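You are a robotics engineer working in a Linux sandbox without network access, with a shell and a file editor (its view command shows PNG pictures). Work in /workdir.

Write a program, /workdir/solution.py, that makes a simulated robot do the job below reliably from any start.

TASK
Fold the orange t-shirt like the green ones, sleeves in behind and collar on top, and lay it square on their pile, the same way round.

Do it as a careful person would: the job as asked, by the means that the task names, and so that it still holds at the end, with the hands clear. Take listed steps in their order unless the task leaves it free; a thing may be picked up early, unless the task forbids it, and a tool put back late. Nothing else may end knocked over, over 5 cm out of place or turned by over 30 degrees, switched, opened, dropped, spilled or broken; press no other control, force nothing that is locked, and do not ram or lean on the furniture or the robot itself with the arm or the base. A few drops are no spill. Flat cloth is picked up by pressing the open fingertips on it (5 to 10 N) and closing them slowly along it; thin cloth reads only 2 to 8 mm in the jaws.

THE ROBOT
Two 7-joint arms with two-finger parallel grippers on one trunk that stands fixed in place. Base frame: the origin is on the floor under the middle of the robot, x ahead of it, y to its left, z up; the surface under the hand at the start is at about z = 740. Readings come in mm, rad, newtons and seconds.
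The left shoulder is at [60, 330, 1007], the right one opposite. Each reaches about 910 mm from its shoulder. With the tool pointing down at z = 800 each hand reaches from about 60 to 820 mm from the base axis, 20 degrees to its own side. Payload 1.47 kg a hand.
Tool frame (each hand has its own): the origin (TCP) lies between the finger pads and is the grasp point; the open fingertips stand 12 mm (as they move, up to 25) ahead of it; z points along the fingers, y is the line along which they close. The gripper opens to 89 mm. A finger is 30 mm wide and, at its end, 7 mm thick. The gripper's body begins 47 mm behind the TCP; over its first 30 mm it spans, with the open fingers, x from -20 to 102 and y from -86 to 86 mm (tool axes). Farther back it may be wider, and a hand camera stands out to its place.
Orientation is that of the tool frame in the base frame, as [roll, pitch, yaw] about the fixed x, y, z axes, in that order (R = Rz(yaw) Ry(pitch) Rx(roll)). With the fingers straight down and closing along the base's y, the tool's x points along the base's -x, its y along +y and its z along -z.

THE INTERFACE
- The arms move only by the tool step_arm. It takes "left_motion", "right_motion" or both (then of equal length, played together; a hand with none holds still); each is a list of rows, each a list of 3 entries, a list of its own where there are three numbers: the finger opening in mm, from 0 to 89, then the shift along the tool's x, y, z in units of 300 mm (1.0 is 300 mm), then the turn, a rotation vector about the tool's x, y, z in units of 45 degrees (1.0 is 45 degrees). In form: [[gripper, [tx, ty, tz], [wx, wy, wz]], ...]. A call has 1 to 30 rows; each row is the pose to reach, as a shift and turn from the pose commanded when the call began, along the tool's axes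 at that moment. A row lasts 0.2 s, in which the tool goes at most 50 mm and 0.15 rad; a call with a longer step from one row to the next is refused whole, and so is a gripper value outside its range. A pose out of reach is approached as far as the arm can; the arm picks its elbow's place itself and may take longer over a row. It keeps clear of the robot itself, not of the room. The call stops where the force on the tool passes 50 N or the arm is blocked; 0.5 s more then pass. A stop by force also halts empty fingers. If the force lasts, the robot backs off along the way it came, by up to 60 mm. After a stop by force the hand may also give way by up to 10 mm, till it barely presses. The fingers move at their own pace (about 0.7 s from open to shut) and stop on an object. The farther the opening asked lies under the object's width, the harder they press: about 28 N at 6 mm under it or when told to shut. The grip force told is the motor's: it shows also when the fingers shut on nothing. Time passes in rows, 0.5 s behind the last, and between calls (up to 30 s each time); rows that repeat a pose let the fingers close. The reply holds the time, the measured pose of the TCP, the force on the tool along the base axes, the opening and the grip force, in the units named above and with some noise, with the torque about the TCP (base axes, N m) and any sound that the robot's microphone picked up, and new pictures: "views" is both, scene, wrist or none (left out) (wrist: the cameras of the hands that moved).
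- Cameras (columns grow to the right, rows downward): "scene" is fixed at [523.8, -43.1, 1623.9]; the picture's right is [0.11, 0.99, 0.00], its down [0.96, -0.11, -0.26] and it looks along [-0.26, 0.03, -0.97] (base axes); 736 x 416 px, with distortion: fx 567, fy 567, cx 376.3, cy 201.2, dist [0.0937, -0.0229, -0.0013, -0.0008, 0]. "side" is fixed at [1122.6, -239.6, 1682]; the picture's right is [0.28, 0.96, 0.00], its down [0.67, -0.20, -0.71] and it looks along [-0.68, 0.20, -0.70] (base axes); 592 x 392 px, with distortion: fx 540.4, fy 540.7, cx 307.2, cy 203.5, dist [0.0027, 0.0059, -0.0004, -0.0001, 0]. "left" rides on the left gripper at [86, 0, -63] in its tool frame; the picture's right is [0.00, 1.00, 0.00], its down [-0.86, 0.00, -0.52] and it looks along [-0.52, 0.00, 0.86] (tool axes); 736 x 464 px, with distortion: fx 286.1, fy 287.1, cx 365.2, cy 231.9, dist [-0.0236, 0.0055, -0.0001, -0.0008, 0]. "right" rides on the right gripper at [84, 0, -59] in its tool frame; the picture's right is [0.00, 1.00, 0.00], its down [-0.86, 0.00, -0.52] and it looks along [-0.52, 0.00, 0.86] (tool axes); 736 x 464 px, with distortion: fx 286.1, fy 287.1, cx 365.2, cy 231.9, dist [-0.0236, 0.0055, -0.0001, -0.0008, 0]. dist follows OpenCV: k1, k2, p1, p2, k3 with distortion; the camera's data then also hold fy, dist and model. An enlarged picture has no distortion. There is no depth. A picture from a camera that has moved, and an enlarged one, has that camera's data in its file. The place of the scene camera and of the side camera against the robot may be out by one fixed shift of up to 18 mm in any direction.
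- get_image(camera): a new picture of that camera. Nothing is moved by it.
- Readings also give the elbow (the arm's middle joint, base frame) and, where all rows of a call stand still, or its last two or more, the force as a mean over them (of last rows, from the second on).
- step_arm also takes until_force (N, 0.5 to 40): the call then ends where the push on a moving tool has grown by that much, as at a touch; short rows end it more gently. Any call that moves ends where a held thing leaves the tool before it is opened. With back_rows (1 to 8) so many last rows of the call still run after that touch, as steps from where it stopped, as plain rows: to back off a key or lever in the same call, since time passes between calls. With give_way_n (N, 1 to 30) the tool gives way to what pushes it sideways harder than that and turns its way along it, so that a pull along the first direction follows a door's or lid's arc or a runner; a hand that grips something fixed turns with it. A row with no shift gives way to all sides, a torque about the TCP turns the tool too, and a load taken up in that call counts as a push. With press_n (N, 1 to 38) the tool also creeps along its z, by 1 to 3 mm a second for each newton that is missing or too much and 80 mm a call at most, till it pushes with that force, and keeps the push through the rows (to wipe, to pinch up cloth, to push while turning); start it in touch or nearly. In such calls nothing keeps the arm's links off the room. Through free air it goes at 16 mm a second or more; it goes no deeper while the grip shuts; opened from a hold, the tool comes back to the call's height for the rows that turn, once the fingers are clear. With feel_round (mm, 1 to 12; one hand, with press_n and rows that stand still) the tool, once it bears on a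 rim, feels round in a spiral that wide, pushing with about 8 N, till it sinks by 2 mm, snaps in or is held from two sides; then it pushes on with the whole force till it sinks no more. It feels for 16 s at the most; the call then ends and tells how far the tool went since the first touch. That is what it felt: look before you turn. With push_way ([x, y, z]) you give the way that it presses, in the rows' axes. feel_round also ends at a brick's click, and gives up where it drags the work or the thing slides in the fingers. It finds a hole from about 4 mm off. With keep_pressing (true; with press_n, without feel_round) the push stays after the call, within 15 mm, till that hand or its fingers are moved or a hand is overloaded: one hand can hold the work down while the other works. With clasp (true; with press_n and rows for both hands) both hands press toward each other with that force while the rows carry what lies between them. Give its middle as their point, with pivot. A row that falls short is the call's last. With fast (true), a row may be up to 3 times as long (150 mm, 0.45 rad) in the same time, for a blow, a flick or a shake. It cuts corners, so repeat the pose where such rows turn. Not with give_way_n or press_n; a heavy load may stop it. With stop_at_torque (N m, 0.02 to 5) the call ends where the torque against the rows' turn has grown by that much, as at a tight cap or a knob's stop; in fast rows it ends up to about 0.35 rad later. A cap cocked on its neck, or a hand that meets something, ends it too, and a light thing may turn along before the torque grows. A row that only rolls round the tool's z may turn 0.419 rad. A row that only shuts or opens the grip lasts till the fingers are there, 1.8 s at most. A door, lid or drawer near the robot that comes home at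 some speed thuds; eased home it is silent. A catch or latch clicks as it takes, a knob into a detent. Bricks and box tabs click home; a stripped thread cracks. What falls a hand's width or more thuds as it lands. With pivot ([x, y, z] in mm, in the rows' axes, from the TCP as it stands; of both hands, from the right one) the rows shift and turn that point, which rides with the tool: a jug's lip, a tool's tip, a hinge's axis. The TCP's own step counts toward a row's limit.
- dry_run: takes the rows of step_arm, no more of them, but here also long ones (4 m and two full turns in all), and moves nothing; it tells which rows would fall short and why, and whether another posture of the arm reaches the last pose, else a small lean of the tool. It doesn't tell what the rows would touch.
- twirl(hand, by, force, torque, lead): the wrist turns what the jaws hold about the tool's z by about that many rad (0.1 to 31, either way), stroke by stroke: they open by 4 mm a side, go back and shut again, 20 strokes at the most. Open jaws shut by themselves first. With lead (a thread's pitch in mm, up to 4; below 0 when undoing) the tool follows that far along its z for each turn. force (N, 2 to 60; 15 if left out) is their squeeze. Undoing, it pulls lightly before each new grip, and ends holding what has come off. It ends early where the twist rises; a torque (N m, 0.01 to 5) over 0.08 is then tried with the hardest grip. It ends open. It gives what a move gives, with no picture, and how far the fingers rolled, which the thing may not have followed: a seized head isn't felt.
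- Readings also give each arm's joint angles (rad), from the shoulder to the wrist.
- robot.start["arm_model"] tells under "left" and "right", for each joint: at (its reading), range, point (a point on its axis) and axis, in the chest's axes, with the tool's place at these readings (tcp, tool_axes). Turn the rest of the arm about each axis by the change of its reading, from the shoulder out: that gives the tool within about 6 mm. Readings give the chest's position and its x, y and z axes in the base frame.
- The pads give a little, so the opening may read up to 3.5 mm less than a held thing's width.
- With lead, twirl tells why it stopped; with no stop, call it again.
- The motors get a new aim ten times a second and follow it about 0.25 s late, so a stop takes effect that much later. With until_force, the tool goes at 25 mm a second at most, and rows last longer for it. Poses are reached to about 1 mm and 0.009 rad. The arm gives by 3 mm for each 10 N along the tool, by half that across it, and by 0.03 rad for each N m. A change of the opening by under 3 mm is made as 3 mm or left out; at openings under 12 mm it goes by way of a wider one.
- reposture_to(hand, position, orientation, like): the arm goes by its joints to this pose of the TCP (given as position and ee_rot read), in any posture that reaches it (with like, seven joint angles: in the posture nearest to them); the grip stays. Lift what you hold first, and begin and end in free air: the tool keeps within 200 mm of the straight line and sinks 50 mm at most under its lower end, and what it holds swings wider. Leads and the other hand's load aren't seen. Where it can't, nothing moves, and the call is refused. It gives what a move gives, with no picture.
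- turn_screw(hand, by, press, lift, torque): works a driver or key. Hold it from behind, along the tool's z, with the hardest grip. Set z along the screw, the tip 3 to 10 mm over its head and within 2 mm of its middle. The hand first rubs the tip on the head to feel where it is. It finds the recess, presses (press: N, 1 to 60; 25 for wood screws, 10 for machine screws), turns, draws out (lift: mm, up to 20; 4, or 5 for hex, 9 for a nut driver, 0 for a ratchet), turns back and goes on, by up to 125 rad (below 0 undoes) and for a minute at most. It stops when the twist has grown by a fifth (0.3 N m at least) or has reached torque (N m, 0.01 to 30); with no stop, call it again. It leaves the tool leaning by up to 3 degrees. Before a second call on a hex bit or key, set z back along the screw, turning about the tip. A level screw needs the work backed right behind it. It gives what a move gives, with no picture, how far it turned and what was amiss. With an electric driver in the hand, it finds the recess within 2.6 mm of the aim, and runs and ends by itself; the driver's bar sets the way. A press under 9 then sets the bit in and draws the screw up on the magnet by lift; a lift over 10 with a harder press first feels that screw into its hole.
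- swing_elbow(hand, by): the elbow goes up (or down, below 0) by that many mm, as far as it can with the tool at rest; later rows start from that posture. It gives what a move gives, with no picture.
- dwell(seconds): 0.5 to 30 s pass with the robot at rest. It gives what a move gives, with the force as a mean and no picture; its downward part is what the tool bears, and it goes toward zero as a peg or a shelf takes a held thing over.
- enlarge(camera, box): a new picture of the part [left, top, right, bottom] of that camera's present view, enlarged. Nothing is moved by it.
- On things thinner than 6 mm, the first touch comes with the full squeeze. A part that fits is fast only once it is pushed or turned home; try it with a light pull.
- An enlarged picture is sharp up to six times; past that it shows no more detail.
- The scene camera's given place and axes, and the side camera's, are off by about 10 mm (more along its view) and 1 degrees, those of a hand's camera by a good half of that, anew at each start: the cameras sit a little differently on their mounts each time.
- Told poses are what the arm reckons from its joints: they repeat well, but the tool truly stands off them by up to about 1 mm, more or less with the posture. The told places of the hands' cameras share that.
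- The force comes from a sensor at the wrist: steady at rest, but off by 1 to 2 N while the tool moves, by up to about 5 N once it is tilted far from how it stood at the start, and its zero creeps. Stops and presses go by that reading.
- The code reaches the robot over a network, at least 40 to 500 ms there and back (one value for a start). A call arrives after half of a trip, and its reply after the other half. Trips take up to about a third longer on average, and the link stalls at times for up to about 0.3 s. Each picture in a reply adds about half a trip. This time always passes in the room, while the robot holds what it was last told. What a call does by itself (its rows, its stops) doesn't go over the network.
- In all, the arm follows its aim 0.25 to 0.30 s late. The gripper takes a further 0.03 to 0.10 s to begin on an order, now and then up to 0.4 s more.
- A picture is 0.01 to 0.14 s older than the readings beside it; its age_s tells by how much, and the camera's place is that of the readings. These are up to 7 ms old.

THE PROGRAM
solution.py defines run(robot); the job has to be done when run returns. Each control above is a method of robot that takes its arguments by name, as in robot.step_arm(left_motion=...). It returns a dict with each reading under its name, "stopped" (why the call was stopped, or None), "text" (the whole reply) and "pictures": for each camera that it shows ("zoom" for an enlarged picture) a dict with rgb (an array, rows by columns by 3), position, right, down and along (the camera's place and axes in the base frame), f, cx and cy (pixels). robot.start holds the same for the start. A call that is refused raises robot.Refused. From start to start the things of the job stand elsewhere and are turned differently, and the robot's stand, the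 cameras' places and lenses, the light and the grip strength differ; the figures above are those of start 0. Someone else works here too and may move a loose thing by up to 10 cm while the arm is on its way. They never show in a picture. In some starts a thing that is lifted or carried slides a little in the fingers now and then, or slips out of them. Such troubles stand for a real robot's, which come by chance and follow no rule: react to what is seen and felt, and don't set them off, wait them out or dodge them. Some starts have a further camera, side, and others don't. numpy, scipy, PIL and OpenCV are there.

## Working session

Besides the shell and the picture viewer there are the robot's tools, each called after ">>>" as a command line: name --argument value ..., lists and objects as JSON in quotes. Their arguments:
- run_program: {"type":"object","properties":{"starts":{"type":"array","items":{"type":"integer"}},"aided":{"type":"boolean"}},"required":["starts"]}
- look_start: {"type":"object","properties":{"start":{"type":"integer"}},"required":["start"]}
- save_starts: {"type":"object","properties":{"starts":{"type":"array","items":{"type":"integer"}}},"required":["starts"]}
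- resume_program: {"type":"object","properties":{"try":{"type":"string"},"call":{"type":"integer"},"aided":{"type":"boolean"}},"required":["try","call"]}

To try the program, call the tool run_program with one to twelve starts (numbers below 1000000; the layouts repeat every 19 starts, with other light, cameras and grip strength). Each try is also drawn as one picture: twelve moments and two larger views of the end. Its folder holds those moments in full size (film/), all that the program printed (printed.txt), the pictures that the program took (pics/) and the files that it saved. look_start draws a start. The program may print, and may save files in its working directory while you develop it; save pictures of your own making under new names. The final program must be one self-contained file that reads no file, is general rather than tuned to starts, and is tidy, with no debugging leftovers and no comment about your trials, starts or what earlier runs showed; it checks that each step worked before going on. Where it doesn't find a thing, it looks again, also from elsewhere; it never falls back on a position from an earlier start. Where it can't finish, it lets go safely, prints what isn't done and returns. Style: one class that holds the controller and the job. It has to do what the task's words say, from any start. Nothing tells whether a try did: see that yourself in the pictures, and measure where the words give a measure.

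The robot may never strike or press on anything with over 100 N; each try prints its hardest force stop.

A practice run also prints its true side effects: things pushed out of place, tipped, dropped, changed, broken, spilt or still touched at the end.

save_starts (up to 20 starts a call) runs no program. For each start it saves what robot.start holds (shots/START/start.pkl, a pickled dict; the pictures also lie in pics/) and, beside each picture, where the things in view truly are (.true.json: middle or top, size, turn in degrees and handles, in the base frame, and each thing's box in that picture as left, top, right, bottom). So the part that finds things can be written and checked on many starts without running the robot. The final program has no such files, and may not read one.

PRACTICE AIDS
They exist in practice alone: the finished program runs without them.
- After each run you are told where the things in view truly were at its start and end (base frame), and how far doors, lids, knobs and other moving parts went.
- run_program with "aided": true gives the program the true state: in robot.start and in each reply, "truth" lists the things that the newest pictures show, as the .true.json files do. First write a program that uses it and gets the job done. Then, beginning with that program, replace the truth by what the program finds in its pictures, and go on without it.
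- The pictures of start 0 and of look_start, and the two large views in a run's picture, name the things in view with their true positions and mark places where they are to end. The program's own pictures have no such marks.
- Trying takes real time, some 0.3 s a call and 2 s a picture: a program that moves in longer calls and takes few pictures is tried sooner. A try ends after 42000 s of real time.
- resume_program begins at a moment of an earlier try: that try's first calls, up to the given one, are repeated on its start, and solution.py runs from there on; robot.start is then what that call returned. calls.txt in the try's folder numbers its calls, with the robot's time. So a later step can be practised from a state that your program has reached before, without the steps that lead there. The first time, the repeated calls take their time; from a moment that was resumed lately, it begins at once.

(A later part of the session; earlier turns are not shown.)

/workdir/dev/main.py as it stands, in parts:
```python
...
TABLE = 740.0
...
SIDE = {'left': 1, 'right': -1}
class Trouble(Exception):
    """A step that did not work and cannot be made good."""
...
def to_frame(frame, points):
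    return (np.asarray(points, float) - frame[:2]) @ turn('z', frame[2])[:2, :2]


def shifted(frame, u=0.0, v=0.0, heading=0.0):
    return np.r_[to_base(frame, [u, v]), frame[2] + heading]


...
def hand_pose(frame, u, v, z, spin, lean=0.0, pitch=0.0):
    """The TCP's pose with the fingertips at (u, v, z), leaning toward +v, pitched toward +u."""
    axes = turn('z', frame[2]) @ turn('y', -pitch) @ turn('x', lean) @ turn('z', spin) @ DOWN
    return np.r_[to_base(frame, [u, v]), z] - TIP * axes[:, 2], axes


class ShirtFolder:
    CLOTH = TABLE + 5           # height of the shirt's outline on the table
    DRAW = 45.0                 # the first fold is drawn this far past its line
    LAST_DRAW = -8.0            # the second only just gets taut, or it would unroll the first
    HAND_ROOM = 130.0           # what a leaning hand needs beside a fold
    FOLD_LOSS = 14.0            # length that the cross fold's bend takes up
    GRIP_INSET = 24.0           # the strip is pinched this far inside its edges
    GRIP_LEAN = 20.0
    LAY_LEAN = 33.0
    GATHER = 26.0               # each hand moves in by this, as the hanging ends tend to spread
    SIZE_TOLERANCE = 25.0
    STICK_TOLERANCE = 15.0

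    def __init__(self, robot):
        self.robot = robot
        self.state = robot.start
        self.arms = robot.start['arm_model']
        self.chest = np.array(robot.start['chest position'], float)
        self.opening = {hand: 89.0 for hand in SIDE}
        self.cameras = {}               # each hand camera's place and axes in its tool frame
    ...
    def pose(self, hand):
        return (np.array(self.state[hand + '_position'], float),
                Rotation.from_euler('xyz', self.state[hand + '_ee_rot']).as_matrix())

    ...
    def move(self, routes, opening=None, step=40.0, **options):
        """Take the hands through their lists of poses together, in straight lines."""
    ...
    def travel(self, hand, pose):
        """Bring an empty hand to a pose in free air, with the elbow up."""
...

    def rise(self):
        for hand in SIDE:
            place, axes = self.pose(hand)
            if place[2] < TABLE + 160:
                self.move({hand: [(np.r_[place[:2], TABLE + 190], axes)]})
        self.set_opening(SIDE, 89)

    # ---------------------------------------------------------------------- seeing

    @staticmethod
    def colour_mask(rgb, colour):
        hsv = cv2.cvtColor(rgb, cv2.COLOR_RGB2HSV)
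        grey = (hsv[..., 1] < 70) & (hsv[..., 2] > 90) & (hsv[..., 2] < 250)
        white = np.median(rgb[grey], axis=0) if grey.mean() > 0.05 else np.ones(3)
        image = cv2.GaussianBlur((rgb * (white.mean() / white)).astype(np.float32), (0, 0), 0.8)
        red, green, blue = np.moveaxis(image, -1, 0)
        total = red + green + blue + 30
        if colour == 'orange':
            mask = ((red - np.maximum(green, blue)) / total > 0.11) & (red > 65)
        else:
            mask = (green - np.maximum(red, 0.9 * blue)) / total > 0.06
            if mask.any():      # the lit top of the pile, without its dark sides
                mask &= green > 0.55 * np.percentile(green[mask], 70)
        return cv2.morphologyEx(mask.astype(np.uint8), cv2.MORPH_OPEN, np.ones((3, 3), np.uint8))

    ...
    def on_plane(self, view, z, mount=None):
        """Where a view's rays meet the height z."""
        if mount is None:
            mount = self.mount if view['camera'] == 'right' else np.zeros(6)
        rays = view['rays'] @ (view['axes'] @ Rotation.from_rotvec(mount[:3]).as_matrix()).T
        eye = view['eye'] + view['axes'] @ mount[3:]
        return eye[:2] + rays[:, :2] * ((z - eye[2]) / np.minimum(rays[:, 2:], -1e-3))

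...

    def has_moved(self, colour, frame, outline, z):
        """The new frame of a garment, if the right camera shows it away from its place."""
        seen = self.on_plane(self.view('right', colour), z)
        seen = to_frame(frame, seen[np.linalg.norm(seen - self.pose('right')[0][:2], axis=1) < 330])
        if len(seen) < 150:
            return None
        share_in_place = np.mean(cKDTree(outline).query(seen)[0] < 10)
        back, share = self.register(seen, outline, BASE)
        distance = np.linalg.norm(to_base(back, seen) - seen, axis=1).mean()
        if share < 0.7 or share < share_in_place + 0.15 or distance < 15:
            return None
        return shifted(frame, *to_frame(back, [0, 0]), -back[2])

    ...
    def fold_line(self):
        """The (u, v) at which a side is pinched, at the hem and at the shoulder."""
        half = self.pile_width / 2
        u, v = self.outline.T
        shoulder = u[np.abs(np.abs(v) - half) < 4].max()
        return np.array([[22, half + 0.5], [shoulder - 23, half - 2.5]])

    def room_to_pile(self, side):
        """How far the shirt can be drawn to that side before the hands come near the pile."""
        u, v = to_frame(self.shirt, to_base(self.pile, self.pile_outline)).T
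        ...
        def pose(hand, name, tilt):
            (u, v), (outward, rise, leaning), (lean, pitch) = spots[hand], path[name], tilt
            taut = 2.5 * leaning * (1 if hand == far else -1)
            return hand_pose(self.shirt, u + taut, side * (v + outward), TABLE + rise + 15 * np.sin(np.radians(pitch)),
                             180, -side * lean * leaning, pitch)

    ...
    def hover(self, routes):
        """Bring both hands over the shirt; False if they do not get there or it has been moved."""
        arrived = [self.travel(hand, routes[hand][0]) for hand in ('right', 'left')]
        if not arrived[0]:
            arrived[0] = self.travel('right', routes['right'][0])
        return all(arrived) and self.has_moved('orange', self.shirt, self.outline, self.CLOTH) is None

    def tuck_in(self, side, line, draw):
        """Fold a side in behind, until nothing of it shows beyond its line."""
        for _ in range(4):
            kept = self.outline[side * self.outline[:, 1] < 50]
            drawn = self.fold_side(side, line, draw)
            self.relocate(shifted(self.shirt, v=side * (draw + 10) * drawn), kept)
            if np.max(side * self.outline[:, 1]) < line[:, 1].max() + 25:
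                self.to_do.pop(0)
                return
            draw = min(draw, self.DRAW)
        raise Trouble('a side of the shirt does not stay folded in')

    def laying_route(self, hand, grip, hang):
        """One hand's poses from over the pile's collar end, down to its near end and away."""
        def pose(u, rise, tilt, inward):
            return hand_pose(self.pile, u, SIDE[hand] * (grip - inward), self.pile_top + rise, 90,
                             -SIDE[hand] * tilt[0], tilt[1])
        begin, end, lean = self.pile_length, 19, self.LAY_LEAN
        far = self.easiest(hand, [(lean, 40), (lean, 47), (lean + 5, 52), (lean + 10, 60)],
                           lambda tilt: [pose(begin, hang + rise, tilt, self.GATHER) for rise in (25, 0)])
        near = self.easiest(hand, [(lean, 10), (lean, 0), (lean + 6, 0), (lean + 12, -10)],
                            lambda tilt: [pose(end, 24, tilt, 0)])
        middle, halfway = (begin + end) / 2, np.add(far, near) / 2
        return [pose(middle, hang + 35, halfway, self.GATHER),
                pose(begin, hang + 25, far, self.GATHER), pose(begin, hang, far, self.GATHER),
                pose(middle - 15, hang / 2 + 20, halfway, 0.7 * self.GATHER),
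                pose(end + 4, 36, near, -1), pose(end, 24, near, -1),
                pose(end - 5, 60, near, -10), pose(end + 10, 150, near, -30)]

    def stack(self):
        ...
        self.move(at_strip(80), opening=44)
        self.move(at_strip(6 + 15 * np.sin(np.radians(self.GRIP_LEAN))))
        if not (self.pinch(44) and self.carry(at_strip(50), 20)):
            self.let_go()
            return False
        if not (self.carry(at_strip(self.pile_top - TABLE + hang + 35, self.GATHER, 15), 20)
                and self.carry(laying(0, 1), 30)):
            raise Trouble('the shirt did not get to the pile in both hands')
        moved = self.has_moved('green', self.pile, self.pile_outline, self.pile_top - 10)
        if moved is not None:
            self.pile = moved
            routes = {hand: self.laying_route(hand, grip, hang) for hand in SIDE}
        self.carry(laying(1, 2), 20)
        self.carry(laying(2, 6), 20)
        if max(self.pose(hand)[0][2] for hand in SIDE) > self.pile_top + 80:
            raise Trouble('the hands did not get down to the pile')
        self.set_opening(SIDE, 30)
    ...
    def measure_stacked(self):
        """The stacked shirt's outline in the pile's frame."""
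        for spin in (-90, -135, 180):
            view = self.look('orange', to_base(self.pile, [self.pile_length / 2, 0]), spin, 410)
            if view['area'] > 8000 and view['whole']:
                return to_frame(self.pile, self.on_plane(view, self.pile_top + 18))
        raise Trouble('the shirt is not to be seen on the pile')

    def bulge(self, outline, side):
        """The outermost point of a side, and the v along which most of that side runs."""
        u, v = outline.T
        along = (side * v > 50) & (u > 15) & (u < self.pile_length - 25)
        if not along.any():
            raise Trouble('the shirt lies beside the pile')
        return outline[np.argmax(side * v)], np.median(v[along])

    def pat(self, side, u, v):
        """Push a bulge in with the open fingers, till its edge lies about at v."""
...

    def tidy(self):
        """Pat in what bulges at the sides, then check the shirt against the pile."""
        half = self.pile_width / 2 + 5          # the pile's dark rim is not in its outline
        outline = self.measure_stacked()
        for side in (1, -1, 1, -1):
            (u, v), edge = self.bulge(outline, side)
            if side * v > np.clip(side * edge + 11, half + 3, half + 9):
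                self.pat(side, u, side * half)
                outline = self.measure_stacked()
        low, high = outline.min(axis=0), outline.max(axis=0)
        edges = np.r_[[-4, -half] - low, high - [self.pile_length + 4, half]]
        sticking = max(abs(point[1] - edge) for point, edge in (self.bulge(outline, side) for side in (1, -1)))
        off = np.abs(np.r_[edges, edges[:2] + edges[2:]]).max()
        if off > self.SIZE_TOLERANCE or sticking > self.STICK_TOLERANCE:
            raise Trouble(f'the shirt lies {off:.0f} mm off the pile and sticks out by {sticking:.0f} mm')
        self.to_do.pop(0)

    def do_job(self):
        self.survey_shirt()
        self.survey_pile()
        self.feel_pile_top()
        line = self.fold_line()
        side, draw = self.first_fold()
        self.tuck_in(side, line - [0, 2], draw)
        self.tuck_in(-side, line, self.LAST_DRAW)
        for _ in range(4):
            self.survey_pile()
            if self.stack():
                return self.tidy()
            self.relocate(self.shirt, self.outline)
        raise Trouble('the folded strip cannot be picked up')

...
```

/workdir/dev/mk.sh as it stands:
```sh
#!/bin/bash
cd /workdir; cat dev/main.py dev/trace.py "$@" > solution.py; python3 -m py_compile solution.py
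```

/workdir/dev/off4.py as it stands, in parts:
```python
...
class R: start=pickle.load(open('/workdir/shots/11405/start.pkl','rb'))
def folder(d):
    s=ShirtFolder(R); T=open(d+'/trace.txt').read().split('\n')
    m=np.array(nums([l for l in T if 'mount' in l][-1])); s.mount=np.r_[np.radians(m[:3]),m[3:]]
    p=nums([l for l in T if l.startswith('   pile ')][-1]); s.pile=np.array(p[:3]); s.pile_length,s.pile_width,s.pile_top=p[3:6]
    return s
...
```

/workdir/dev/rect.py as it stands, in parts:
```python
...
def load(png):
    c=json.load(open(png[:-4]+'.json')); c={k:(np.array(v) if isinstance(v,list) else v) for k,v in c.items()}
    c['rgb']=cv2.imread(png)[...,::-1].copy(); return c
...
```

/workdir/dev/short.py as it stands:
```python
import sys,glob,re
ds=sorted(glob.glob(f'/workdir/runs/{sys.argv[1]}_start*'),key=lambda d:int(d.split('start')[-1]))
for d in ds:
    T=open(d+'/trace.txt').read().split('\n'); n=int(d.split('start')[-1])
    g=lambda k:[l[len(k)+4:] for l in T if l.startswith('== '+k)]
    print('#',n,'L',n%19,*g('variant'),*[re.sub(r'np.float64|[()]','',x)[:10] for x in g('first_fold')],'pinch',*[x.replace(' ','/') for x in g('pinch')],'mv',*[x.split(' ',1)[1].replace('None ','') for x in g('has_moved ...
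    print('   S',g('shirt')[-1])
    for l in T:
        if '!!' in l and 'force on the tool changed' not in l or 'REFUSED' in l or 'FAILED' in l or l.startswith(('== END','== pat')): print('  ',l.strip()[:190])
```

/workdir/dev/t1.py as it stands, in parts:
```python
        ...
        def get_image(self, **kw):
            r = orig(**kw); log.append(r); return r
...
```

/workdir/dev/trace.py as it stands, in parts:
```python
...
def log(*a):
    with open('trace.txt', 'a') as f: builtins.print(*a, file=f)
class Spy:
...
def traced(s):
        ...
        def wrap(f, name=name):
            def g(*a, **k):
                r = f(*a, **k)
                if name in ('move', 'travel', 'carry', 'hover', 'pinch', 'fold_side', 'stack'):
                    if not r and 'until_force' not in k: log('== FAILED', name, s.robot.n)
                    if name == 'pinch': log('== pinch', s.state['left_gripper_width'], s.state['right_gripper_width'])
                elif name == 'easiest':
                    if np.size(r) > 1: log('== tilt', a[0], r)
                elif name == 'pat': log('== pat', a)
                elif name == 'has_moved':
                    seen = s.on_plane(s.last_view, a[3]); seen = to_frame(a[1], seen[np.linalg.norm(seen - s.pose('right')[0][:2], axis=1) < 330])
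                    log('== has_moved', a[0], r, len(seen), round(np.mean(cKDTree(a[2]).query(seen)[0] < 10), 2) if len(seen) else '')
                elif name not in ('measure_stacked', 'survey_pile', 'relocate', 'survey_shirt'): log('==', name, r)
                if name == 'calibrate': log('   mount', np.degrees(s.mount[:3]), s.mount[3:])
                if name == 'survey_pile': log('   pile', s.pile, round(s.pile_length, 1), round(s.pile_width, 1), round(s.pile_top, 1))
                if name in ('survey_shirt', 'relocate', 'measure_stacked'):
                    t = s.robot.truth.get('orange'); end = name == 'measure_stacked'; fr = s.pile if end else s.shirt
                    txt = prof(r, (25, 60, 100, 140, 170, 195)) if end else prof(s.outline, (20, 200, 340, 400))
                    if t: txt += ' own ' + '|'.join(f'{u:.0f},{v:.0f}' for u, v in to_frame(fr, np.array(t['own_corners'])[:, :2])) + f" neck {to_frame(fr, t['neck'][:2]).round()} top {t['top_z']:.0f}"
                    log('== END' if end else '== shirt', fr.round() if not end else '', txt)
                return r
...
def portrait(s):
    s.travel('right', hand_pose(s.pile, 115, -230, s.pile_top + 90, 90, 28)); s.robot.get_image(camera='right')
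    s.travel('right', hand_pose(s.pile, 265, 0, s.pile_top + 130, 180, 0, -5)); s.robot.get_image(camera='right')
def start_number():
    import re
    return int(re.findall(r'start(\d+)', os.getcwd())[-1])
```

```bash
cd /workdir && cp dev/main.py dev/main_018.py && python3 - <<'E'
import re
p='dev/main.py'; s=open(p).read()
def rep(a,b):
    global s
    assert s.count(a)==1,(a,s.count(a)); s=s.replace(a,b)
rep("    GATHER = 26.0 ","    GATHER = 18.0 ")
rep("0.7 * self.GATHER","0.6 * self.GATHER")
rep('''    def has_moved(self, colour, frame, outline, z):
        """The new frame of a garment, if the right camera shows it away from its place."""
        seen = self.on_plane(self.view('right', colour), z)
        seen = to_frame(frame, seen[np.linalg.norm(seen - self.pose('right')[0][:2], axis=1) < 330])
''','''    def has_moved(self, hand, colour, frame, outline, z):
        """The new frame of a garment, if that hand's camera shows it away from its place."""
        seen = self.on_plane(self.view(hand, colour), z)
        seen = to_frame(frame, seen[np.linalg.norm(seen - self.pose(hand)[0][:2], axis=1) < 330])
''')
rep("distance < 15:","distance < 20:")
rep("self.has_moved('orange', self.shirt,","self.has_moved('right', 'orange', self.shirt,")
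rep("self.has_moved('green', self.pile,","self.has_moved('left', 'green', self.pile,")
rep("pose(end - 5, 60, near, -10), pose(end + 10, 150, near, -30)]","pose(end - 3, 52, near, -8), pose(end + 60, 150, near, -30)]")
rep('''    def rise(self):
        for hand in SIDE:
            place, axes = self.pose(hand)
            if place[2] < TABLE + 160:
                self.move({hand: [(np.r_[place[:2], TABLE + 190], axes)]})
''','''    def rise(self):
        """Lift and open the hands; one that the other arm holds down goes up and away from me."""
        for ahead in (0, 60):
            for hand in SIDE:
                place, axes = self.pose(hand)
                if place[2] < TABLE + 160:
                    self.move({hand: [(np.array([place[0] + ahead, place[1], TABLE + 190]), axes)]})
''')
rep('''            if np.max(side * self.outline[:, 1]) < line[:, 1].max() + 25:
                self.to_do.pop(0)
''','''            u, v = self.outline.T
            beyond = side * v - line[:, 1].mean()
            along = (side * v > 0) & (u > 40) & (u < line[1, 0] - 20)
            if beyond.max() < 25 and np.median(beyond[along]) > -25:
                self.to_do.pop(0)
''')
open(p,'w').write(s)
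p='dev/trace.py'; s=open(p).read()
rep("""seen = s.on_plane(s.last_view, a[3]); seen = to_frame(a[1], seen[np.linalg.norm(seen - s.pose('right')[0][:2], axis=1) < 330])
                    log('== has_moved', a[0], r, len(seen), round(np.mean(cKDTree(a[2]).query(seen)[0] < 10), 2) if len(seen) else '')""",
"""seen = s.on_plane(s.last_view, a[4]); seen = to_frame(a[2], seen[np.linalg.norm(seen - s.pose(a[0])[0][:2], axis=1) < 330])
                    log('== has_moved', a[1], r, len(seen), round(np.mean(cKDTree(a[3]).query(seen)[0] < 10), 2) if len(seen) else '')""")
open(p,'w').write(s)
E
cat > dev/off5.py <<'E'
from off4 import *
s=folder('/workdir/runs/018_start11405')
c=rect.load('/workdir/runs/018_start11405/pics/073_right.png')
s.pile_outline=to_frame(s.pile,s.on_plane(s.view('right','green',c),s.pile_top-10))
view=s.view
for f in ('101','105','111'):
    c=rect.load(f'/workdir/runs/020_start11405/pics/{f}_left.png')
    s.state=dict(R.start,left_gripper_width=4.0,left_position=c['position'])
    s.view=lambda cam,col: view(cam,col,c)
    for off in ((0,0,0),(-30,50,10),(60,-20,-8),(0,25,0),(25,0,0),(-70,-70,0),(90,0,15),(0,-95,0)):
        fr=shifted(s.pile,*off); r=s.has_moved('left','green',fr,s.pile_outline,s.pile_top-10)
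        seen=to_frame(s.pile,s.on_plane(s.view('left','green'),s.pile_top-10))
        print(f,off,None if r is None else np.round(np.r_[to_frame(s.pile,r[:2]),r[2]-s.pile[2]],1),len(seen),np.round(np.median(cKDTree(s.pile_outline).query(seen)[0]),1))
E
cd dev && python3 off5.py
```

```text
101 (0, 0, 0) None 390 2.3
101 (-30, 50, 10) [-1.4 -3.8  0.5] 390 2.3
101 (60, -20, -8) [-1.4 -3.8  0.5] 390 2.3
101 (0, 25, 0) [-1.4 -3.8  0.5] 390 2.3
101 (25, 0, 0) [-1.4 -3.8  0.5] 390 2.3
101 (-70, -70, 0) [-1.4 -3.8  0.5] 390 2.3
101 (90, 0, 15) [-1.4 -3.8  0.5] 390 2.3
101 (0, -95, 0) [-1.4 -3.8  0.5] 390 2.3
105 (0, 0, 0) None 328 17.2
105 (-30, 50, 10) None 328 17.2
105 (60, -20, -8) None 328 17.2
105 (0, 25, 0) None 328 17.2
105 (25, 0, 0) None 328 17.2
105 (-70, -70, 0) [  -0.5 -190.9   13.2] 328 17.2
105 (90, 0, 15) None 328 17.2
105 (0, -95, 0) [-1.000e-01 -1.916e+02  1.350e+01] 328 17.2
111 (0, 0, 0) None 568 3.7
111 (-30, 50, 10) [-2.1 -5.7  1. ] 568 3.7
111 (60, -20, -8) [-2.1 -5.7  1. ] 568 3.7
111 (0, 25, 0) [-2.1 -5.7  1. ] 568 3.7
111 (25, 0, 0) [-2.1 -5.7  1. ] 568 3.7
111 (-70, -70, 0) [-2.1 -5.7  1. ] 568 3.7
111 (90, 0, 15) [-2.1 -5.7  1. ] 568 3.7
111 (0, -95, 0) [-2.1 -5.7  1. ] 568 3.7
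```

```bash
cd /workdir && cat > dev/t7.py <<'E'
import pickle
def revive(robot, n):
    first = pickle.load(open(f'/workdir/shots/{n}/start.pkl', 'rb'))
    spy = Spy(robot); spy.start = first
    s = traced(ShirtFolder(spy)); s.state = spy.dwell(seconds=0.5)
    return s
def run(robot):
    s = revive(robot, 11405)
    s.mount = np.r_[np.radians([-0.5, 0.3, 0.3]), -1.6, -8.5, -0.1]
    s.pile, s.pile_length, s.pile_width, s.pile_top = np.array([334.2, -379, -12.9]), 221.4, 179.0, 780.5
    s.measure_stacked()
    side = 1
    for low in (30, 22):
        def pose(v, rise): return hand_pose(s.pile, s.pile_length - 45, side * v, s.pile_top + rise, 90, side * 15)
        s.travel('right', pose(-50, 130))
        s.move({'right': [pose(-50, 130), pose(-50, low)]}, opening=30)
        s.move({'right': [pose(20, low)]}, step=10); s.robot.get_image(camera='side')
        s.move({'right': [pose(70, low + 8), pose(120, low + 12)]}, step=10); s.robot.get_image(camera='side')
        s.move({'right': [pose(130, 130)]}, step=20); s.rise()
        s.measure_stacked()
E
dev/mk.sh dev/t7.py
```

```text
(no output)
```

>>> resume_program --try "018_start11405" --call 72 --aided true

```text
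start 11405: the program ran to its end; ended at 211 s after 23 calls; force stops 0; side effects: none; picture: runs/021_start11405/film.png
truly, at the start (base frame, mm): orange t-shirt middle [469.0, 1.0, 742.0], its own corners (two of the hem, then the upper outer ends) [[222.0, 143.0, 742.0], [256.0, -188.0, 742.0], [609.0, -239.0, 743.0], [558.0, 263.0, 743.0]], the middle of its top edge [671.0, 21.0, 742.0], 100% lying open; folded green t-shirt middle [442.0, -404.0, 771.0], turned -104.0 degrees; folded green t-shirt middle [452.0, -405.0, 750.0], turned -107.0 degrees
truly, at the end (base frame, mm): orange t-shirt middle [454.0, -336.0, 793.0], its own corners (two of the hem, then the upper outer ends) [[528.0, -295.0, 743.0], [502.0, -373.0, 783.0], [499.0, -301.0, 782.0], [508.0, -350.0, 783.0]], the middle of its top edge [542.0, -286.0, 756.0], 22% lying open; folded green t-shirt middle [442.0, -404.0, 771.0], turned -104.0 degrees; folded green t-shirt middle [452.0, -405.0, 750.0], turned -107.0 degrees
```

```bash
cd /workdir && python3 - <<'E'
p='dev/main.py'; s=open(p).read()
def rep(a,b):
    global s
    assert s.count(a)==1,(a,s.count(a)); s=s.replace(a,b)
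rep('''    def has_moved(self, hand''','''    @staticmethod
    def collar_ends(outline):
        """The collar's left and right end, which stand farthest along a garment."""
        u, v = outline.T
        middle = (v.min() + v.max()) / 2
        return np.array([outline[np.argmax(np.where(side * (v - middle) > 15, u, -np.inf))] for side in (1, -1)])

    def has_moved(self, hand''')
a=s.index('    def tidy(self):'); b=s.index('    def do_job(self):')
s=s[:a]+'''    def tidy(self):
        """Pat in what bulges at the sides."""
        half = self.pile_width / 2 + self.PILE_RIM
        outline = self.measure_stacked()
        for side in (1, -1, 1, -1):
            (u, v), edge = self.bulge(outline, side)
            if side * v > np.clip(side * edge + 11, half + 3, half + 9):
                self.pat(side, u, side * half)
                outline = self.measure_stacked()
        self.check_stacked(outline)

    def check_stacked(self, outline):
        """Hold the shirt, as the right camera sees it now, against the pile."""
        half = self.pile_width / 2 + self.PILE_RIM
        low, high = outline.min(axis=0), outline.max(axis=0)
        edges = np.r_[[-self.PILE_RIM, -half] - low, high - [self.pile_length + self.PILE_RIM, half]]
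        bare = to_frame(self.pile, self.on_plane(self.view('right', 'green'), self.pile_top - 10))
        off = max(np.abs(np.r_[edges, edges[:2] + edges[2:]]).max(), np.r_[low - bare, bare - high].max(initial=0))
        if off > self.SIZE_TOLERANCE:
            raise Trouble(f'the shirt is {off:.0f} mm off the size or the edges of the pile')
        sticking = max(abs(point[1] - edge) for point, edge in (self.bulge(outline, side) for side in (1, -1)))
        if sticking > self.STICK_TOLERANCE:
            raise Trouble(f'a side of the shirt sticks out by {sticking:.0f} mm')
        collar, wanted = (self.collar_ends(points)[:, 1] for points in (outline, self.pile_outline))
        if np.ptp(collar) < 0.8 * np.ptp(wanted) or abs(collar.mean() - wanted.mean()) > self.SIZE_TOLERANCE:
            raise Trouble('the collar does not show whole in the middle')
        self.to_do.pop(0)

'''+s[b:]
rep("    SIZE_TOLERANCE = 25.0\n","    PILE_RIM = 4.5              # the pile's dark rim, which is not in its outline\n    SIZE_TOLERANCE = 25.0\n")
open(p,'w').write(s)
E
cat > dev/off6.py <<'E'
from off4 import *
for d in sorted(glob.glob('/workdir/runs/01[678]_start*')):
    s=folder(d); fs=sorted(glob.glob(d+'/pics/*_right.png'))
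    for f in fs[3:8]:
        c=rect.load(f); w=s.view('right','green',c)
        if w['whole'] and np.linalg.norm(to_frame(s.pile,c['position'][:2])-[s.pile_length/2,0])<50:
            print(d[14:],s.collar_ends(to_frame(s.pile,s.on_plane(w,s.pile_top-10))).round().tolist(),end='; '); break
E
cd dev; python3 off6.py
```

```text
016_start1000 [[223.0, 48.0], [220.0, -51.0]]; 016_start1001 [[222.0, 50.0], [221.0, -48.0]]; 016_start1002 [[223.0, 48.0], [220.0, -50.0]]; 016_start1003 [[223.0, 52.0], [222.0, -50.0]]; 016_start1004 [[223.0, 47.0], [221.0, -51.0]]; 016_start1006 [[223.0, 48.0], [219.0, -51.0]]; 016_start1007 [[223.0, 48.0], [221.0, -52.0]]; 016_start1010 [[222.0, 50.0], [219.0, -49.0]]; 016_start1015 [[223.0, 45.0], [219.0, -50.0]]; 016_start1016 [[221.0, 47.0], [218.0, -48.0]]; 016_start1017 [[222.0, 47.0], [220.0, -50.0]]; 016_start1018 [[222.0, 49.0], [220.0, -49.0]]; 017_start1903 [[222.0, 46.0], [219.0, -50.0]]; 017_start1909 [[222.0, 50.0], [220.0, -50.0]]; 017_start1912 [[224.0, 47.0], [222.0, -50.0]]; 017_start3803 [[223.0, 51.0], [221.0, -50.0]]; 017_start3809 [[222.0, 49.0], [219.0, -50.0]]; 017_start3812 [[223.0, 49.0], [221.0, -51.0]]; 017_start5703 [[222.0, 48.0], [220.0, -49.0]]; 017_start5709 [[221.0, 48.0], [218.0, -50.0]]; 017_start5712 [[224.0, 50.0], [221.0, -49.0]]; 017_start7603 [[223.0, 49.0], [221.0, -51.0]]; 017_start7609 [[221.0, 50.0], [218.0, -49.0]]; 017_start7612 [[223.0, 49.0], [221.0, -50.0]]; 018_start11405 [[222.0, 47.0], [218.0, -47.0]]; 018_start11415 [[224.0, 50.0], [222.0, -49.0]]; 018_start13306 [[224.0, 48.0], [221.0, -51.0]]; 018_start13308 [[223.0, 50.0], [221.0, -50.0]]; 018_start15201 [[224.0, 48.0], [221.0, -51.0]]; 018_start17102 [[221.0, 50.0], [219.0, -48.0]]; 018_start19004 [[224.0, 50.0], [221.0, -50.0]]; 018_start20907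 [[222.0, 52.0], [221.0, -46.0]]; 018_start22807 [[223.0, 51.0], [221.0, -48.0]]; 018_start24707 [[223.0, 50.0], [221.0, -45.0]]; 
```

```bash
cd /workdir && cat > dev/t8.py <<'E'
def run(robot):
    k = start_number() // 1900 % 8
    s = traced(ShirtFolder(Spy(robot))); log('== variant', k)
    if k in (1, 2):
        st = s.stack
        def stack():
            log('== END true pile', s.pile); s.pile = shifted(s.pile, *[(-30, 50, 10), (60, -20, -8)][k - 1]); return st()
        s.stack = stack
    s.run()
    portrait(s)
E
dev/mk.sh dev/t8.py; python3 -c "print([30400+l for l in (15,5,0,1,2,4,6,8,10,13)], 32300+11, 34200+16, 30400//1900%8, 32300//1900%8, 30400%19)"
```

```text
[30415, 30405, 30400, 30401, 30402, 30404, 30406, 30408, 30410, 30413] 32311 34216 0 1 0
```

>>> run_program --starts '[30415,30405,30400,30401,30402,30404,30406,30408,30410,30413,32311,34216]' --aided true

```text
start 30415: the program ran to its end; ended at 183 s after 81 calls; force stops 0; side effects: none; picture: runs/022_start30415/film.png
truly, at the start (base frame, mm): orange t-shirt middle [472.0, -11.0, 742.0], its own corners (two of the hem, then the upper outer ends) [[225.0, 131.0, 742.0], [259.0, -200.0, 742.0], [612.0, -251.0, 743.0], [561.0, 251.0, 743.0]], the middle of its top edge [674.0, 9.0, 742.0], 100% lying open; folded green t-shirt middle [418.0, -399.0, 771.0], turned -54.0 degrees; folded green t-shirt middle [422.0, -393.0, 750.0], turned -57.0 degrees
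truly, at the end (base frame, mm): orange t-shirt middle [413.0, -408.0, 798.0], its own corners (two of the hem, then the upper outer ends) [[452.0, -328.0, 786.0], [510.0, -381.0, 791.0], [447.0, -336.0, 804.0], [468.0, -382.0, 804.0]], the middle of its top edge [506.0, -348.0, 783.0], 28% lying open; folded green t-shirt middle [418.0, -399.0, 771.0], turned -54.0 degrees; folded green t-shirt middle [422.0, -393.0, 750.0], turned -57.0 degrees
The orange shirt lies folded on the pile.

start 30405: the program ran to its end; ended at 181 s after 88 calls; force stops 0; side effects: none; picture: runs/022_start30405/film.png
truly, at the start (base frame, mm): orange t-shirt middle [469.0, 1.0, 742.0], its own corners (two of the hem, then the upper outer ends) [[222.0, 143.0, 742.0], [256.0, -188.0, 742.0], [609.0, -239.0, 743.0], [558.0, 263.0, 743.0]], the middle of its top edge [671.0, 21.0, 742.0], 100% lying open; folded green t-shirt middle [442.0, -404.0, 771.0], turned -104.0 degrees; folded green t-shirt middle [452.0, -405.0, 750.0], turned -107.0 degrees
truly, at the end (base frame, mm): orange t-shirt middle [435.0, -404.0, 797.0], its own corners (two of the hem, then the upper outer ends) [[529.0, -377.0, 791.0], [515.0, -450.0, 789.0], [506.0, -397.0, 796.0], [491.0, -418.0, 787.0]], the middle of its top edge [549.0, -434.0, 783.0], 29% lying open; folded green t-shirt middle [442.0, -404.0, 771.0], turned -104.0 degrees; folded green t-shirt middle [452.0, -405.0, 750.0], turned -107.0 degrees
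The orange shirt lies folded on the pile.

start 30400: the program ran to its end; ended at 170 s after 81 calls; force stops 0; side effects: none; picture: runs/022_start30400/film.png
truly, at the start (base frame, mm): orange t-shirt middle [495.0, -47.0, 742.0], its own corners (two of the hem, then the upper outer ends) [[257.0, 111.0, 742.0], [270.0, -222.0, 742.0], [620.0, -294.0, 743.0], [600.0, 210.0, 743.0]], the middle of its top edge [698.0, -39.0, 742.0], 100% lying open; folded green t-shirt middle [347.0, -464.0, 771.0], turned -89.0 degrees; folded green t-shirt middle [357.0, -460.0, 750.0], turned -92.0 degrees
truly, at the end (base frame, mm): orange t-shirt middle [333.0, -464.0, 796.0], its own corners (two of the hem, then the upper outer ends) [[414.0, -424.0, 786.0], [400.0, -484.0, 788.0], [400.0, -409.0, 800.0], [399.0, -484.0, 791.0]], the middle of its top edge [455.0, -463.0, 783.0], 28% lying open; folded green t-shirt middle [347.0, -464.0, 771.0], turned -89.0 degrees; folded green t-shirt middle [357.0, -460.0, 750.0], turned -92.0 degrees
The orange shirt lies folded on the pile.

start 30401: the program ran to its end; ended at 184 s after 81 calls; force stops 0; side effects: none; picture: runs/022_start30401/film.png
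truly, at the start (base frame, mm): orange t-shirt middle [507.0, 124.0, 742.0], its own corners (two of the hem, then the upper outer ends) [[257.0, 261.0, 742.0], [297.0, -69.0, 742.0], [651.0, -113.0, 743.0], [589.0, 388.0, 743.0]], the middle of its top edge [708.0, 149.0, 742.0], 100% lying open; folded green t-shirt middle [430.0, -374.0, 771.0], turned -109.0 degrees; folded green t-shirt middle [439.0, -372.0, 750.0], turned -111.0 degrees
truly, at the end (base frame, mm): orange t-shirt middle [420.0, -370.0, 798.0], its own corners (two of the hem, then the upper outer ends) [[483.0, -363.0, 789.0], [495.0, -410.0, 783.0], [483.0, -343.0, 803.0], [480.0, -422.0, 801.0]], the middle of its top edge [534.0, -406.0, 783.0], 28% lying open; folded green t-shirt middle [430.0, -374.0, 771.0], turned -109.0 degrees; folded green t-shirt middle [439.0, -372.0, 750.0], turned -111.0 degrees
The orange shirt lies folded on the pile.

start 30402: the program ran to its end; ended at 172 s after 79 calls; force stops 0; side effects: none; picture: runs/022_start30402/film.png
truly, at the start (base frame, mm): orange t-shirt middle [498.0, 31.0, 742.0], its own corners (two of the hem, then the upper outer ends) [[285.0, 220.0, 742.0], [250.0, -111.0, 742.0], [586.0, -232.0, 743.0], [638.0, 270.0, 743.0]], the middle of its top edge [700.0, 9.0, 742.0], 100% lying open
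truly, at the end (base frame, mm): orange t-shirt middle [374.0, -441.0, 796.0], its own corners (two of the hem, then the upper outer ends) [[440.0, -372.0, 786.0], [471.0, -467.0, 789.0], [415.0, -402.0, 790.0], [449.0, -459.0, 799.0]], the middle of its top edge [488.0, -410.0, 783.0], 29% lying open; folded green t-shirt middle [386.0, -438.0, 771.0], turned -79.0 degrees; folded green t-shirt middle [397.0, -426.0, 750.0], turned -81.0 degrees
The orange shirt lies folded on the pile.

start 30404: the program ran to its end; ended at 181 s after 86 calls; force stops 0; side effects: none; picture: runs/022_start30404/film.png
truly, at the start (base frame, mm): orange t-shirt middle [478.0, 26.0, 742.0], its own corners (two of the hem, then the upper outer ends) [[229.0, 164.0, 742.0], [268.0, -167.0, 742.0], [622.0, -211.0, 743.0], [562.0, 290.0, 742.0]], the middle of its top edge [680.0, 50.0, 742.0], 100% lying open; folded green t-shirt middle [405.0, -422.0, 771.0], turned -104.0 degrees; folded green t-shirt middle [414.0, -422.0, 750.0], turned -106.0 degrees
truly, at the end (base frame, mm): orange t-shirt middle [396.0, -419.0, 796.0], its own corners (two of the hem, then the upper outer ends) [[481.0, -408.0, 784.0], [471.0, -493.0, 783.0], [463.0, -376.0, 805.0], [448.0, -466.0, 792.0]], the middle of its top edge [508.0, -448.0, 783.0], 27% lying open; folded green t-shirt middle [405.0, -422.0, 771.0], turned -104.0 degrees; folded green t-shirt middle [414.0, -422.0, 750.0], turned -106.0 degrees
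The orange shirt lies folded on the pile.

start 30406: the program ran to its end; ended at 200 s after 88 calls; force stops 0; side effects: none; picture: runs/022_start30406/film.png
truly, at the start (base frame, mm): orange t-shirt middle [481.0, 5.0, 742.0], its own corners (two of the hem, then the upper outer ends) [[224.0, 129.0, 742.0], [282.0, -199.0, 742.0], [638.0, -223.0, 743.0], [549.0, 274.0, 743.0]], the middle of its top edge [681.0, 41.0, 742.0], 100% lying open; folded green t-shirt middle [376.0, -467.0, 771.0], turned -87.0 degrees; folded green t-shirt middle [387.0, -461.0, 750.0], turned -90.0 degrees
truly, at the end (base frame, mm): orange t-shirt middle [368.0, -473.0, 800.0], its own corners (two of the hem, then the upper outer ends) [[406.0, -438.0, 783.0], [460.0, -518.0, 792.0], [423.0, -467.0, 783.0], [411.0, -476.0, 791.0]], the middle of its top edge [480.0, -456.0, 783.0], 27% lying open; folded green t-shirt middle [376.0, -467.0, 771.0], turned -87.0 degrees; folded green t-shirt middle [387.0, -462.0, 750.0], turned -90.0 degrees
The orange shirt lies folded on the pile.

start 30408: the program ran to its end; ended at 169 s after 81 calls; force stops 0; side effects: none; picture: runs/022_start30408/film.png
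truly, at the start (base frame, mm): orange t-shirt middle [453.0, 33.0, 742.0], its own corners (two of the hem, then the upper outer ends) [[205.0, 174.0, 742.0], [241.0, -157.0, 742.0], [594.0, -206.0, 743.0], [540.0, 296.0, 743.0]], the middle of its top edge [655.0, 54.0, 742.0], 100% lying open; folded green t-shirt middle [445.0, -377.0, 771.0], turned -116.0 degrees; folded green t-shirt middle [454.0, -373.0, 750.0], turned -118.0 degrees
truly, at the end (base frame, mm): orange t-shirt middle [436.0, -375.0, 798.0], its own corners (two of the hem, then the upper outer ends) [[547.0, -375.0, 788.0], [510.0, -448.0, 787.0], [475.0, -385.0, 790.0], [470.0, -442.0, 808.0]], the middle of its top edge [538.0, -429.0, 783.0], 27% lying open; folded green t-shirt middle [445.0, -377.0, 771.0], turned -116.0 degrees; folded green t-shirt middle [454.0, -373.0, 750.0], turned -118.0 degrees
The orange shirt lies folded on the pile.

start 30410: the program ran to its end; ended at 190 s after 79 calls; force stops 0; side effects: none; picture: runs/022_start30410/film.png
truly, at the start (base frame, mm): orange t-shirt middle [505.0, 73.0, 742.0], its own corners (two of the hem, then the upper outer ends) [[278.0, 245.0, 742.0], [269.0, -87.0, 742.0], [613.0, -182.0, 743.0], [626.0, 322.0, 743.0]], the middle of its top edge [708.0, 68.0, 742.0], 100% lying open; folded green t-shirt middle [344.0, -434.0, 771.0], turned -91.0 degrees; folded green t-shirt middle [354.0, -432.0, 750.0], turned -93.0 degrees
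truly, at the end (base frame, mm): orange t-shirt middle [330.0, -433.0, 800.0], its own corners (two of the hem, then the upper outer ends) [[374.0, -401.0, 783.0], [407.0, -446.0, 783.0], [374.0, -382.0, 800.0], [397.0, -467.0, 807.0]], the middle of its top edge [450.0, -427.0, 783.0], 27% lying open; folded green t-shirt middle [344.0, -434.0, 771.0], turned -91.0 degrees; folded green t-shirt middle [354.0, -432.0, 750.0], turned -93.0 degrees
The orange shirt lies folded on the pile.

start 30413: the program ran to its end; ended at 210 s after 88 calls; force stops 0; side effects: none; picture: runs/022_start30413/film.png
truly, at the start (base frame, mm): orange t-shirt middle [549.0, 81.0, 742.0], its own corners (two of the hem, then the upper outer ends) [[299.0, 217.0, 742.0], [340.0, -113.0, 742.0], [693.0, -155.0, 742.0], [632.0, 345.0, 743.0]], the middle of its top edge [750.0, 106.0, 742.0], 100% lying open; folded green t-shirt middle [542.0, -356.0, 771.0], turned -73.0 degrees; folded green t-shirt middle [552.0, -345.0, 750.0], turned -76.0 degrees
truly, at the end (base frame, mm): orange t-shirt middle [536.0, -356.0, 797.0], its own corners (two of the hem, then the upper outer ends) [[613.0, -270.0, 786.0], [604.0, -339.0, 785.0], [576.0, -298.0, 798.0], [614.0, -368.0, 802.0]], the middle of its top edge [642.0, -323.0, 783.0], 28% lying open; folded green t-shirt middle [542.0, -356.0, 771.0], turned -73.0 degrees; folded green t-shirt middle [552.0, -345.0, 750.0], turned -76.0 degrees
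The orange shirt lies folded on the pile.

start 32311: the program ran to its end; ended at 196 s after 88 calls; force stops 0; side effects: none; picture: runs/022_start32311/film.png
truly, at the start (base frame, mm): orange t-shirt middle [482.0, 44.0, 742.0], its own corners (two of the hem, then the upper outer ends) [[267.0, 230.0, 742.0], [236.0, -101.0, 742.0], [574.0, -218.0, 743.0], [619.0, 285.0, 743.0]], the middle of its top edge [684.0, 25.0, 742.0], 100% lying open; folded green t-shirt middle [400.0, -414.0, 771.0], turned -116.0 degrees; folded green t-shirt middle [408.0, -409.0, 750.0], turned -118.0 degrees
truly, at the end (base frame, mm): orange t-shirt middle [378.0, -409.0, 797.0], its own corners (two of the hem, then the upper outer ends) [[464.0, -417.0, 786.0], [429.0, -490.0, 785.0], [431.0, -443.0, 798.0], [424.0, -439.0, 804.0]], the middle of its top edge [482.0, -448.0, 783.0], 28% lying open; folded green t-shirt middle [399.0, -414.0, 771.0], turned -116.0 degrees; folded green t-shirt middle [408.0, -409.0, 750.0], turned -118.0 degrees
The orange shirt lies folded on the pile.

start 34216: the program ran to its end; ended at 172 s after 79 calls; force stops 0; side effects: none; picture: runs/022_start34216/film.png
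truly, at the start (base frame, mm): orange t-shirt middle [491.0, -56.0, 742.0], its own corners (two of the hem, then the upper outer ends) [[243.0, 84.0, 742.0], [279.0, -247.0, 742.0], [633.0, -294.0, 743.0], [577.0, 207.0, 743.0]], the middle of its top edge [693.0, -34.0, 742.0], 100% lying open; folded green t-shirt middle [375.0, -366.0, 771.0], turned -90.0 degrees; folded green t-shirt middle [385.0, -363.0, 750.0], turned -93.0 degrees
truly, at the end (base frame, mm): orange t-shirt middle [369.0, -363.0, 796.0], its own corners (two of the hem, then the upper outer ends) [[436.0, -335.0, 784.0], [451.0, -392.0, 783.0], [441.0, -321.0, 795.0], [426.0, -406.0, 802.0]], the middle of its top edge [486.0, -366.0, 783.0], 28% lying open; folded green t-shirt middle [375.0, -366.0, 771.0], turned -90.0 degrees; folded green t-shirt middle [385.0, -363.0, 750.0], turned -93.0 degrees
The orange shirt lies folded on the pile.
```

```bash
cd /workdir && python3 dev/short.py 022 | sed 's/ tilt .*//; s/np.float64//g' | grep -v '^   S' | cut -c1-170; python3 dev/off4.py 022 | cut -c1-90; python3 dev/tops.py 022 -3
```

```text
# 30400 L 0 0 1, 45.0 pinch 5.2/4.0 4.0/5.2 6.8/7.9 mv 699 1.0 813 0.73 880 0.89 308 0.87
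   == END  82/-85 84/-87 89/-88 97/-93 100/-94 100/-92 u -5..230 own 181,37|165,-22|168,52|164,-22 neck [221.  -4.] top 822
# 30401 L 1 0 -1, 80.265 pinch 3.5/5.2 4.0/5.2 7.2/8.0 mv 699 0.65 688 1.0 829 0.82 292 1.0
   == END  83/-89 86/-89 90/-89 95/-90 96/-94 95/-94 u -3..232 own 160,26|185,-15|154,45|175,-31 neck [221.   0.] top 820
# 30402 L 2 0 -1, 45.0 pinch 5.5/4.3 5.5/5.3 6.7/7.7 mv 648 1.0 674 1.0 911 0.87 273 0.94
   == END  84/-84 87/-90 93/-91 100/-95 102/-97 102/-95 u -9..229 own 181,51|191,-49|150,27|171,-36 neck [220.   3.] top 817
# 30404 L 4 0 1, 45.0 pinch 5.2/3.9 6.5/5.2 8.1/7.5 mv 731 1.0 686 0.68 864 0.93 273 1.0
   == END  81/-88 84/-88 89/-89 96/-92 101/-92 103/-91 u -5..229 own 185,28|192,-57|160,57|164,-34 neck [219.  -4.] top 814
   == pat (1, (194.5878532549243), (94.06114882329162))
   == END  81/-87 83/-89 87/-89 91/-92 94/-94 92/-92 u -5..229 own 185,28|192,-57|161,56|164,-35 neck [219.  -5.] top 816
# 30405 L 5 0 1, 45.0 pinch 4.8/4.8 5.2/4.5 6.5/6.8 mv 734 1.0 780 0.77 899 0.85 306 0.82
   == END  82/-92 88/-94 97/-95 107/-97 109/-101 108/-101 u -5..232 own 191,51|194,-28|174,22|163,-2 neck [223.  -4.] top 819
   == pat (1, (173.25242144305145), (94.23887007324392))
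   == END  81/-92 87/-95 93/-96 96/-98 99/-101 97/-102 u -5..232 own 192,46|194,-29|174,21|163,-3 neck [223.  -6.] top 821
# 30406 L 6 0 1, 45.0 pinch 4.4/4.4 4.4/4.8 6.0/4.1 mv 694 1.0 723 0.72 969 0.9 343 1.0
   == END  82/-90 84/-95 85/-102 86/-115 86/-114 85/-113 u -5..226 own 145,26|189,-79|160,-10|146,-14 neck [216.  -2.] top 827
   == pat (-1, (147.77711315260126), (-94.4371479204047))
   == END  83/-90 84/-91 86/-93 87/-97 87/-99 86/-94 u -4..230 own 144,26|192,-58|159,-4|146,-12 neck [216.   2.] top 828
# 30408 L 8 0 -1, 45.0 pinch 5.3/4.4 5.3/3.9 4.8/4.8 mv 819 0.76 682 1.0 880 0.93 276 0.96
   == END  84/-88 86/-89 87/-90 92/-91 95/-91 92/-90 u -2..228 own 204,45|200,-37|143,6|162,-48 neck [218.  -8.] top 823
# 30410 L 10 0 -1, 64.034 pinch 5.2/4.0 4.0/4.8 6.4/7.2 mv 736 0.74 677 1.0 882 0.94 285 0.96
   == END  85/-88 84/-87 90/-87 95/-89 96/-88 96/-86 u -6..231 own 143,33|175,-12|143,52|165,-33 neck [219.   6.] top 826
# 30413 L 13 0 -1, 45.0 pinch 4.8/4.1 5.2/4.8 8.1/7.8 mv 550 0.77 671 1.0 870 0.85 273 1.0
   == END  83/-88 87/-90 92/-91 100/-92 104/-92 106/-91 u -1..227 own 204,69|174,-0|161,47|175,-31 neck [216.   5.] top 819
   == pat (1, (185.80776810948203), (93.84183959242598))
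   == END  83/-89 86/-91 89/-92 93/-92 99/-93 95/-92 u -1..228 own 204,62|175,-1|160,46|176,-32 neck [216.   3.] top 820
# 30415 L 15 0 1, 45.0 pinch 6.5/5.9 3.5/5.9 8.1/7.3 mv 717 1.0 799 0.75 900 0.93 286 0.87
   == END  84/-89 84/-94 88/-97 94/-96 95/-100 92/-99 u -3..227 own 182,36|197,-41|174,32|163,-17 neck [214. -12.] top 821
# 32311 L 11 1 -1, 47.967 pinch 4.9/4.3 4.3/5.2 6.1/6.4 mv 812 0.75 664 1.0 853 0.96 [ 281.5 -367.   -24.2] 298 0.19
   == END true pile [ 299.  -368.4  -24.8]
   == END  86/-84 89/-88 96/-93 105/-97 108/-98 108/-96 u 1..229 own 188,35|185,-52|167,-6|160,-5 neck [218.  12.] top 821
   == pat (1, (187.93774451411352), (93.30673237609135))
   == END  86/-83 88/-88 91/-92 90/-97 90/-98 91/-97 u 1..229 own 187,29|185,-52|167,-8|159,-7 neck [216.   8.] top 821
# 34216 L 16 2 1, 68.4608 pinch 5.2/4.8 5.2/4.8 6.8/6.8 mv 715 1.0 803 0.77 905 0.84 [ 263.9 -365.6    0.5] 405 0.05
   == END true pile [ 262.3 -366.8    0.9]
   == END  85/-84 89/-83 93/-89 100/-94 100/-93 96/-92 u -1..231 own 172,29|187,-28|177,43|162,-42 neck [222.  -2.] top 817
022_start30400 horns [[228, 48], [230, -56]] du -2 mid -8 gap 104 dip 14 green 0 0
022_start30401 horns [[228, 50], [232, -52]] du -3 mid -1 gap 102 dip 16 green 0 0
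022_start30402 horns [[228, 57], [229, -46]] du -1 mid 3 gap 103 dip 14 green 0 0
022_start30404 horns [[226, 46], [229, -57]] du -3 mid -6 gap 103 dip 14 green 0 0
022_start30405 horns [[231, 45], [233, -55]] du -2 mid -3 gap 100 dip 12 green 0 0
022_start30406 horns [[226, 45], [230, -45]] du -3 mid 6 gap 90 dip 12 green 0 0
022_start30408 horns [[228, 42], [224, -59]] du 4 mid -10 gap 102 dip 14 green 0 0
022_start30410 horns [[228, 53], [230, -47]] du -3 mid -1 gap 100 dip 14 green 0 0
022_start30413 horns [[228, 53], [227, -48]] du 0 mid 0 gap 101 dip 14 green 0 0
022_start30415 horns [[224, 40], [227, -60]] du -3 mid -7 gap 100 dip 16 green 0 0
022_start32311 horns [[212, 50], [211, -44]] du 1 mid 11 gap 94 dip 14 green 0 0
022_start34216 horns [[233, 47], [232, -53]] du 1 mid -7 gap 100 dip 13 green 0 0
```

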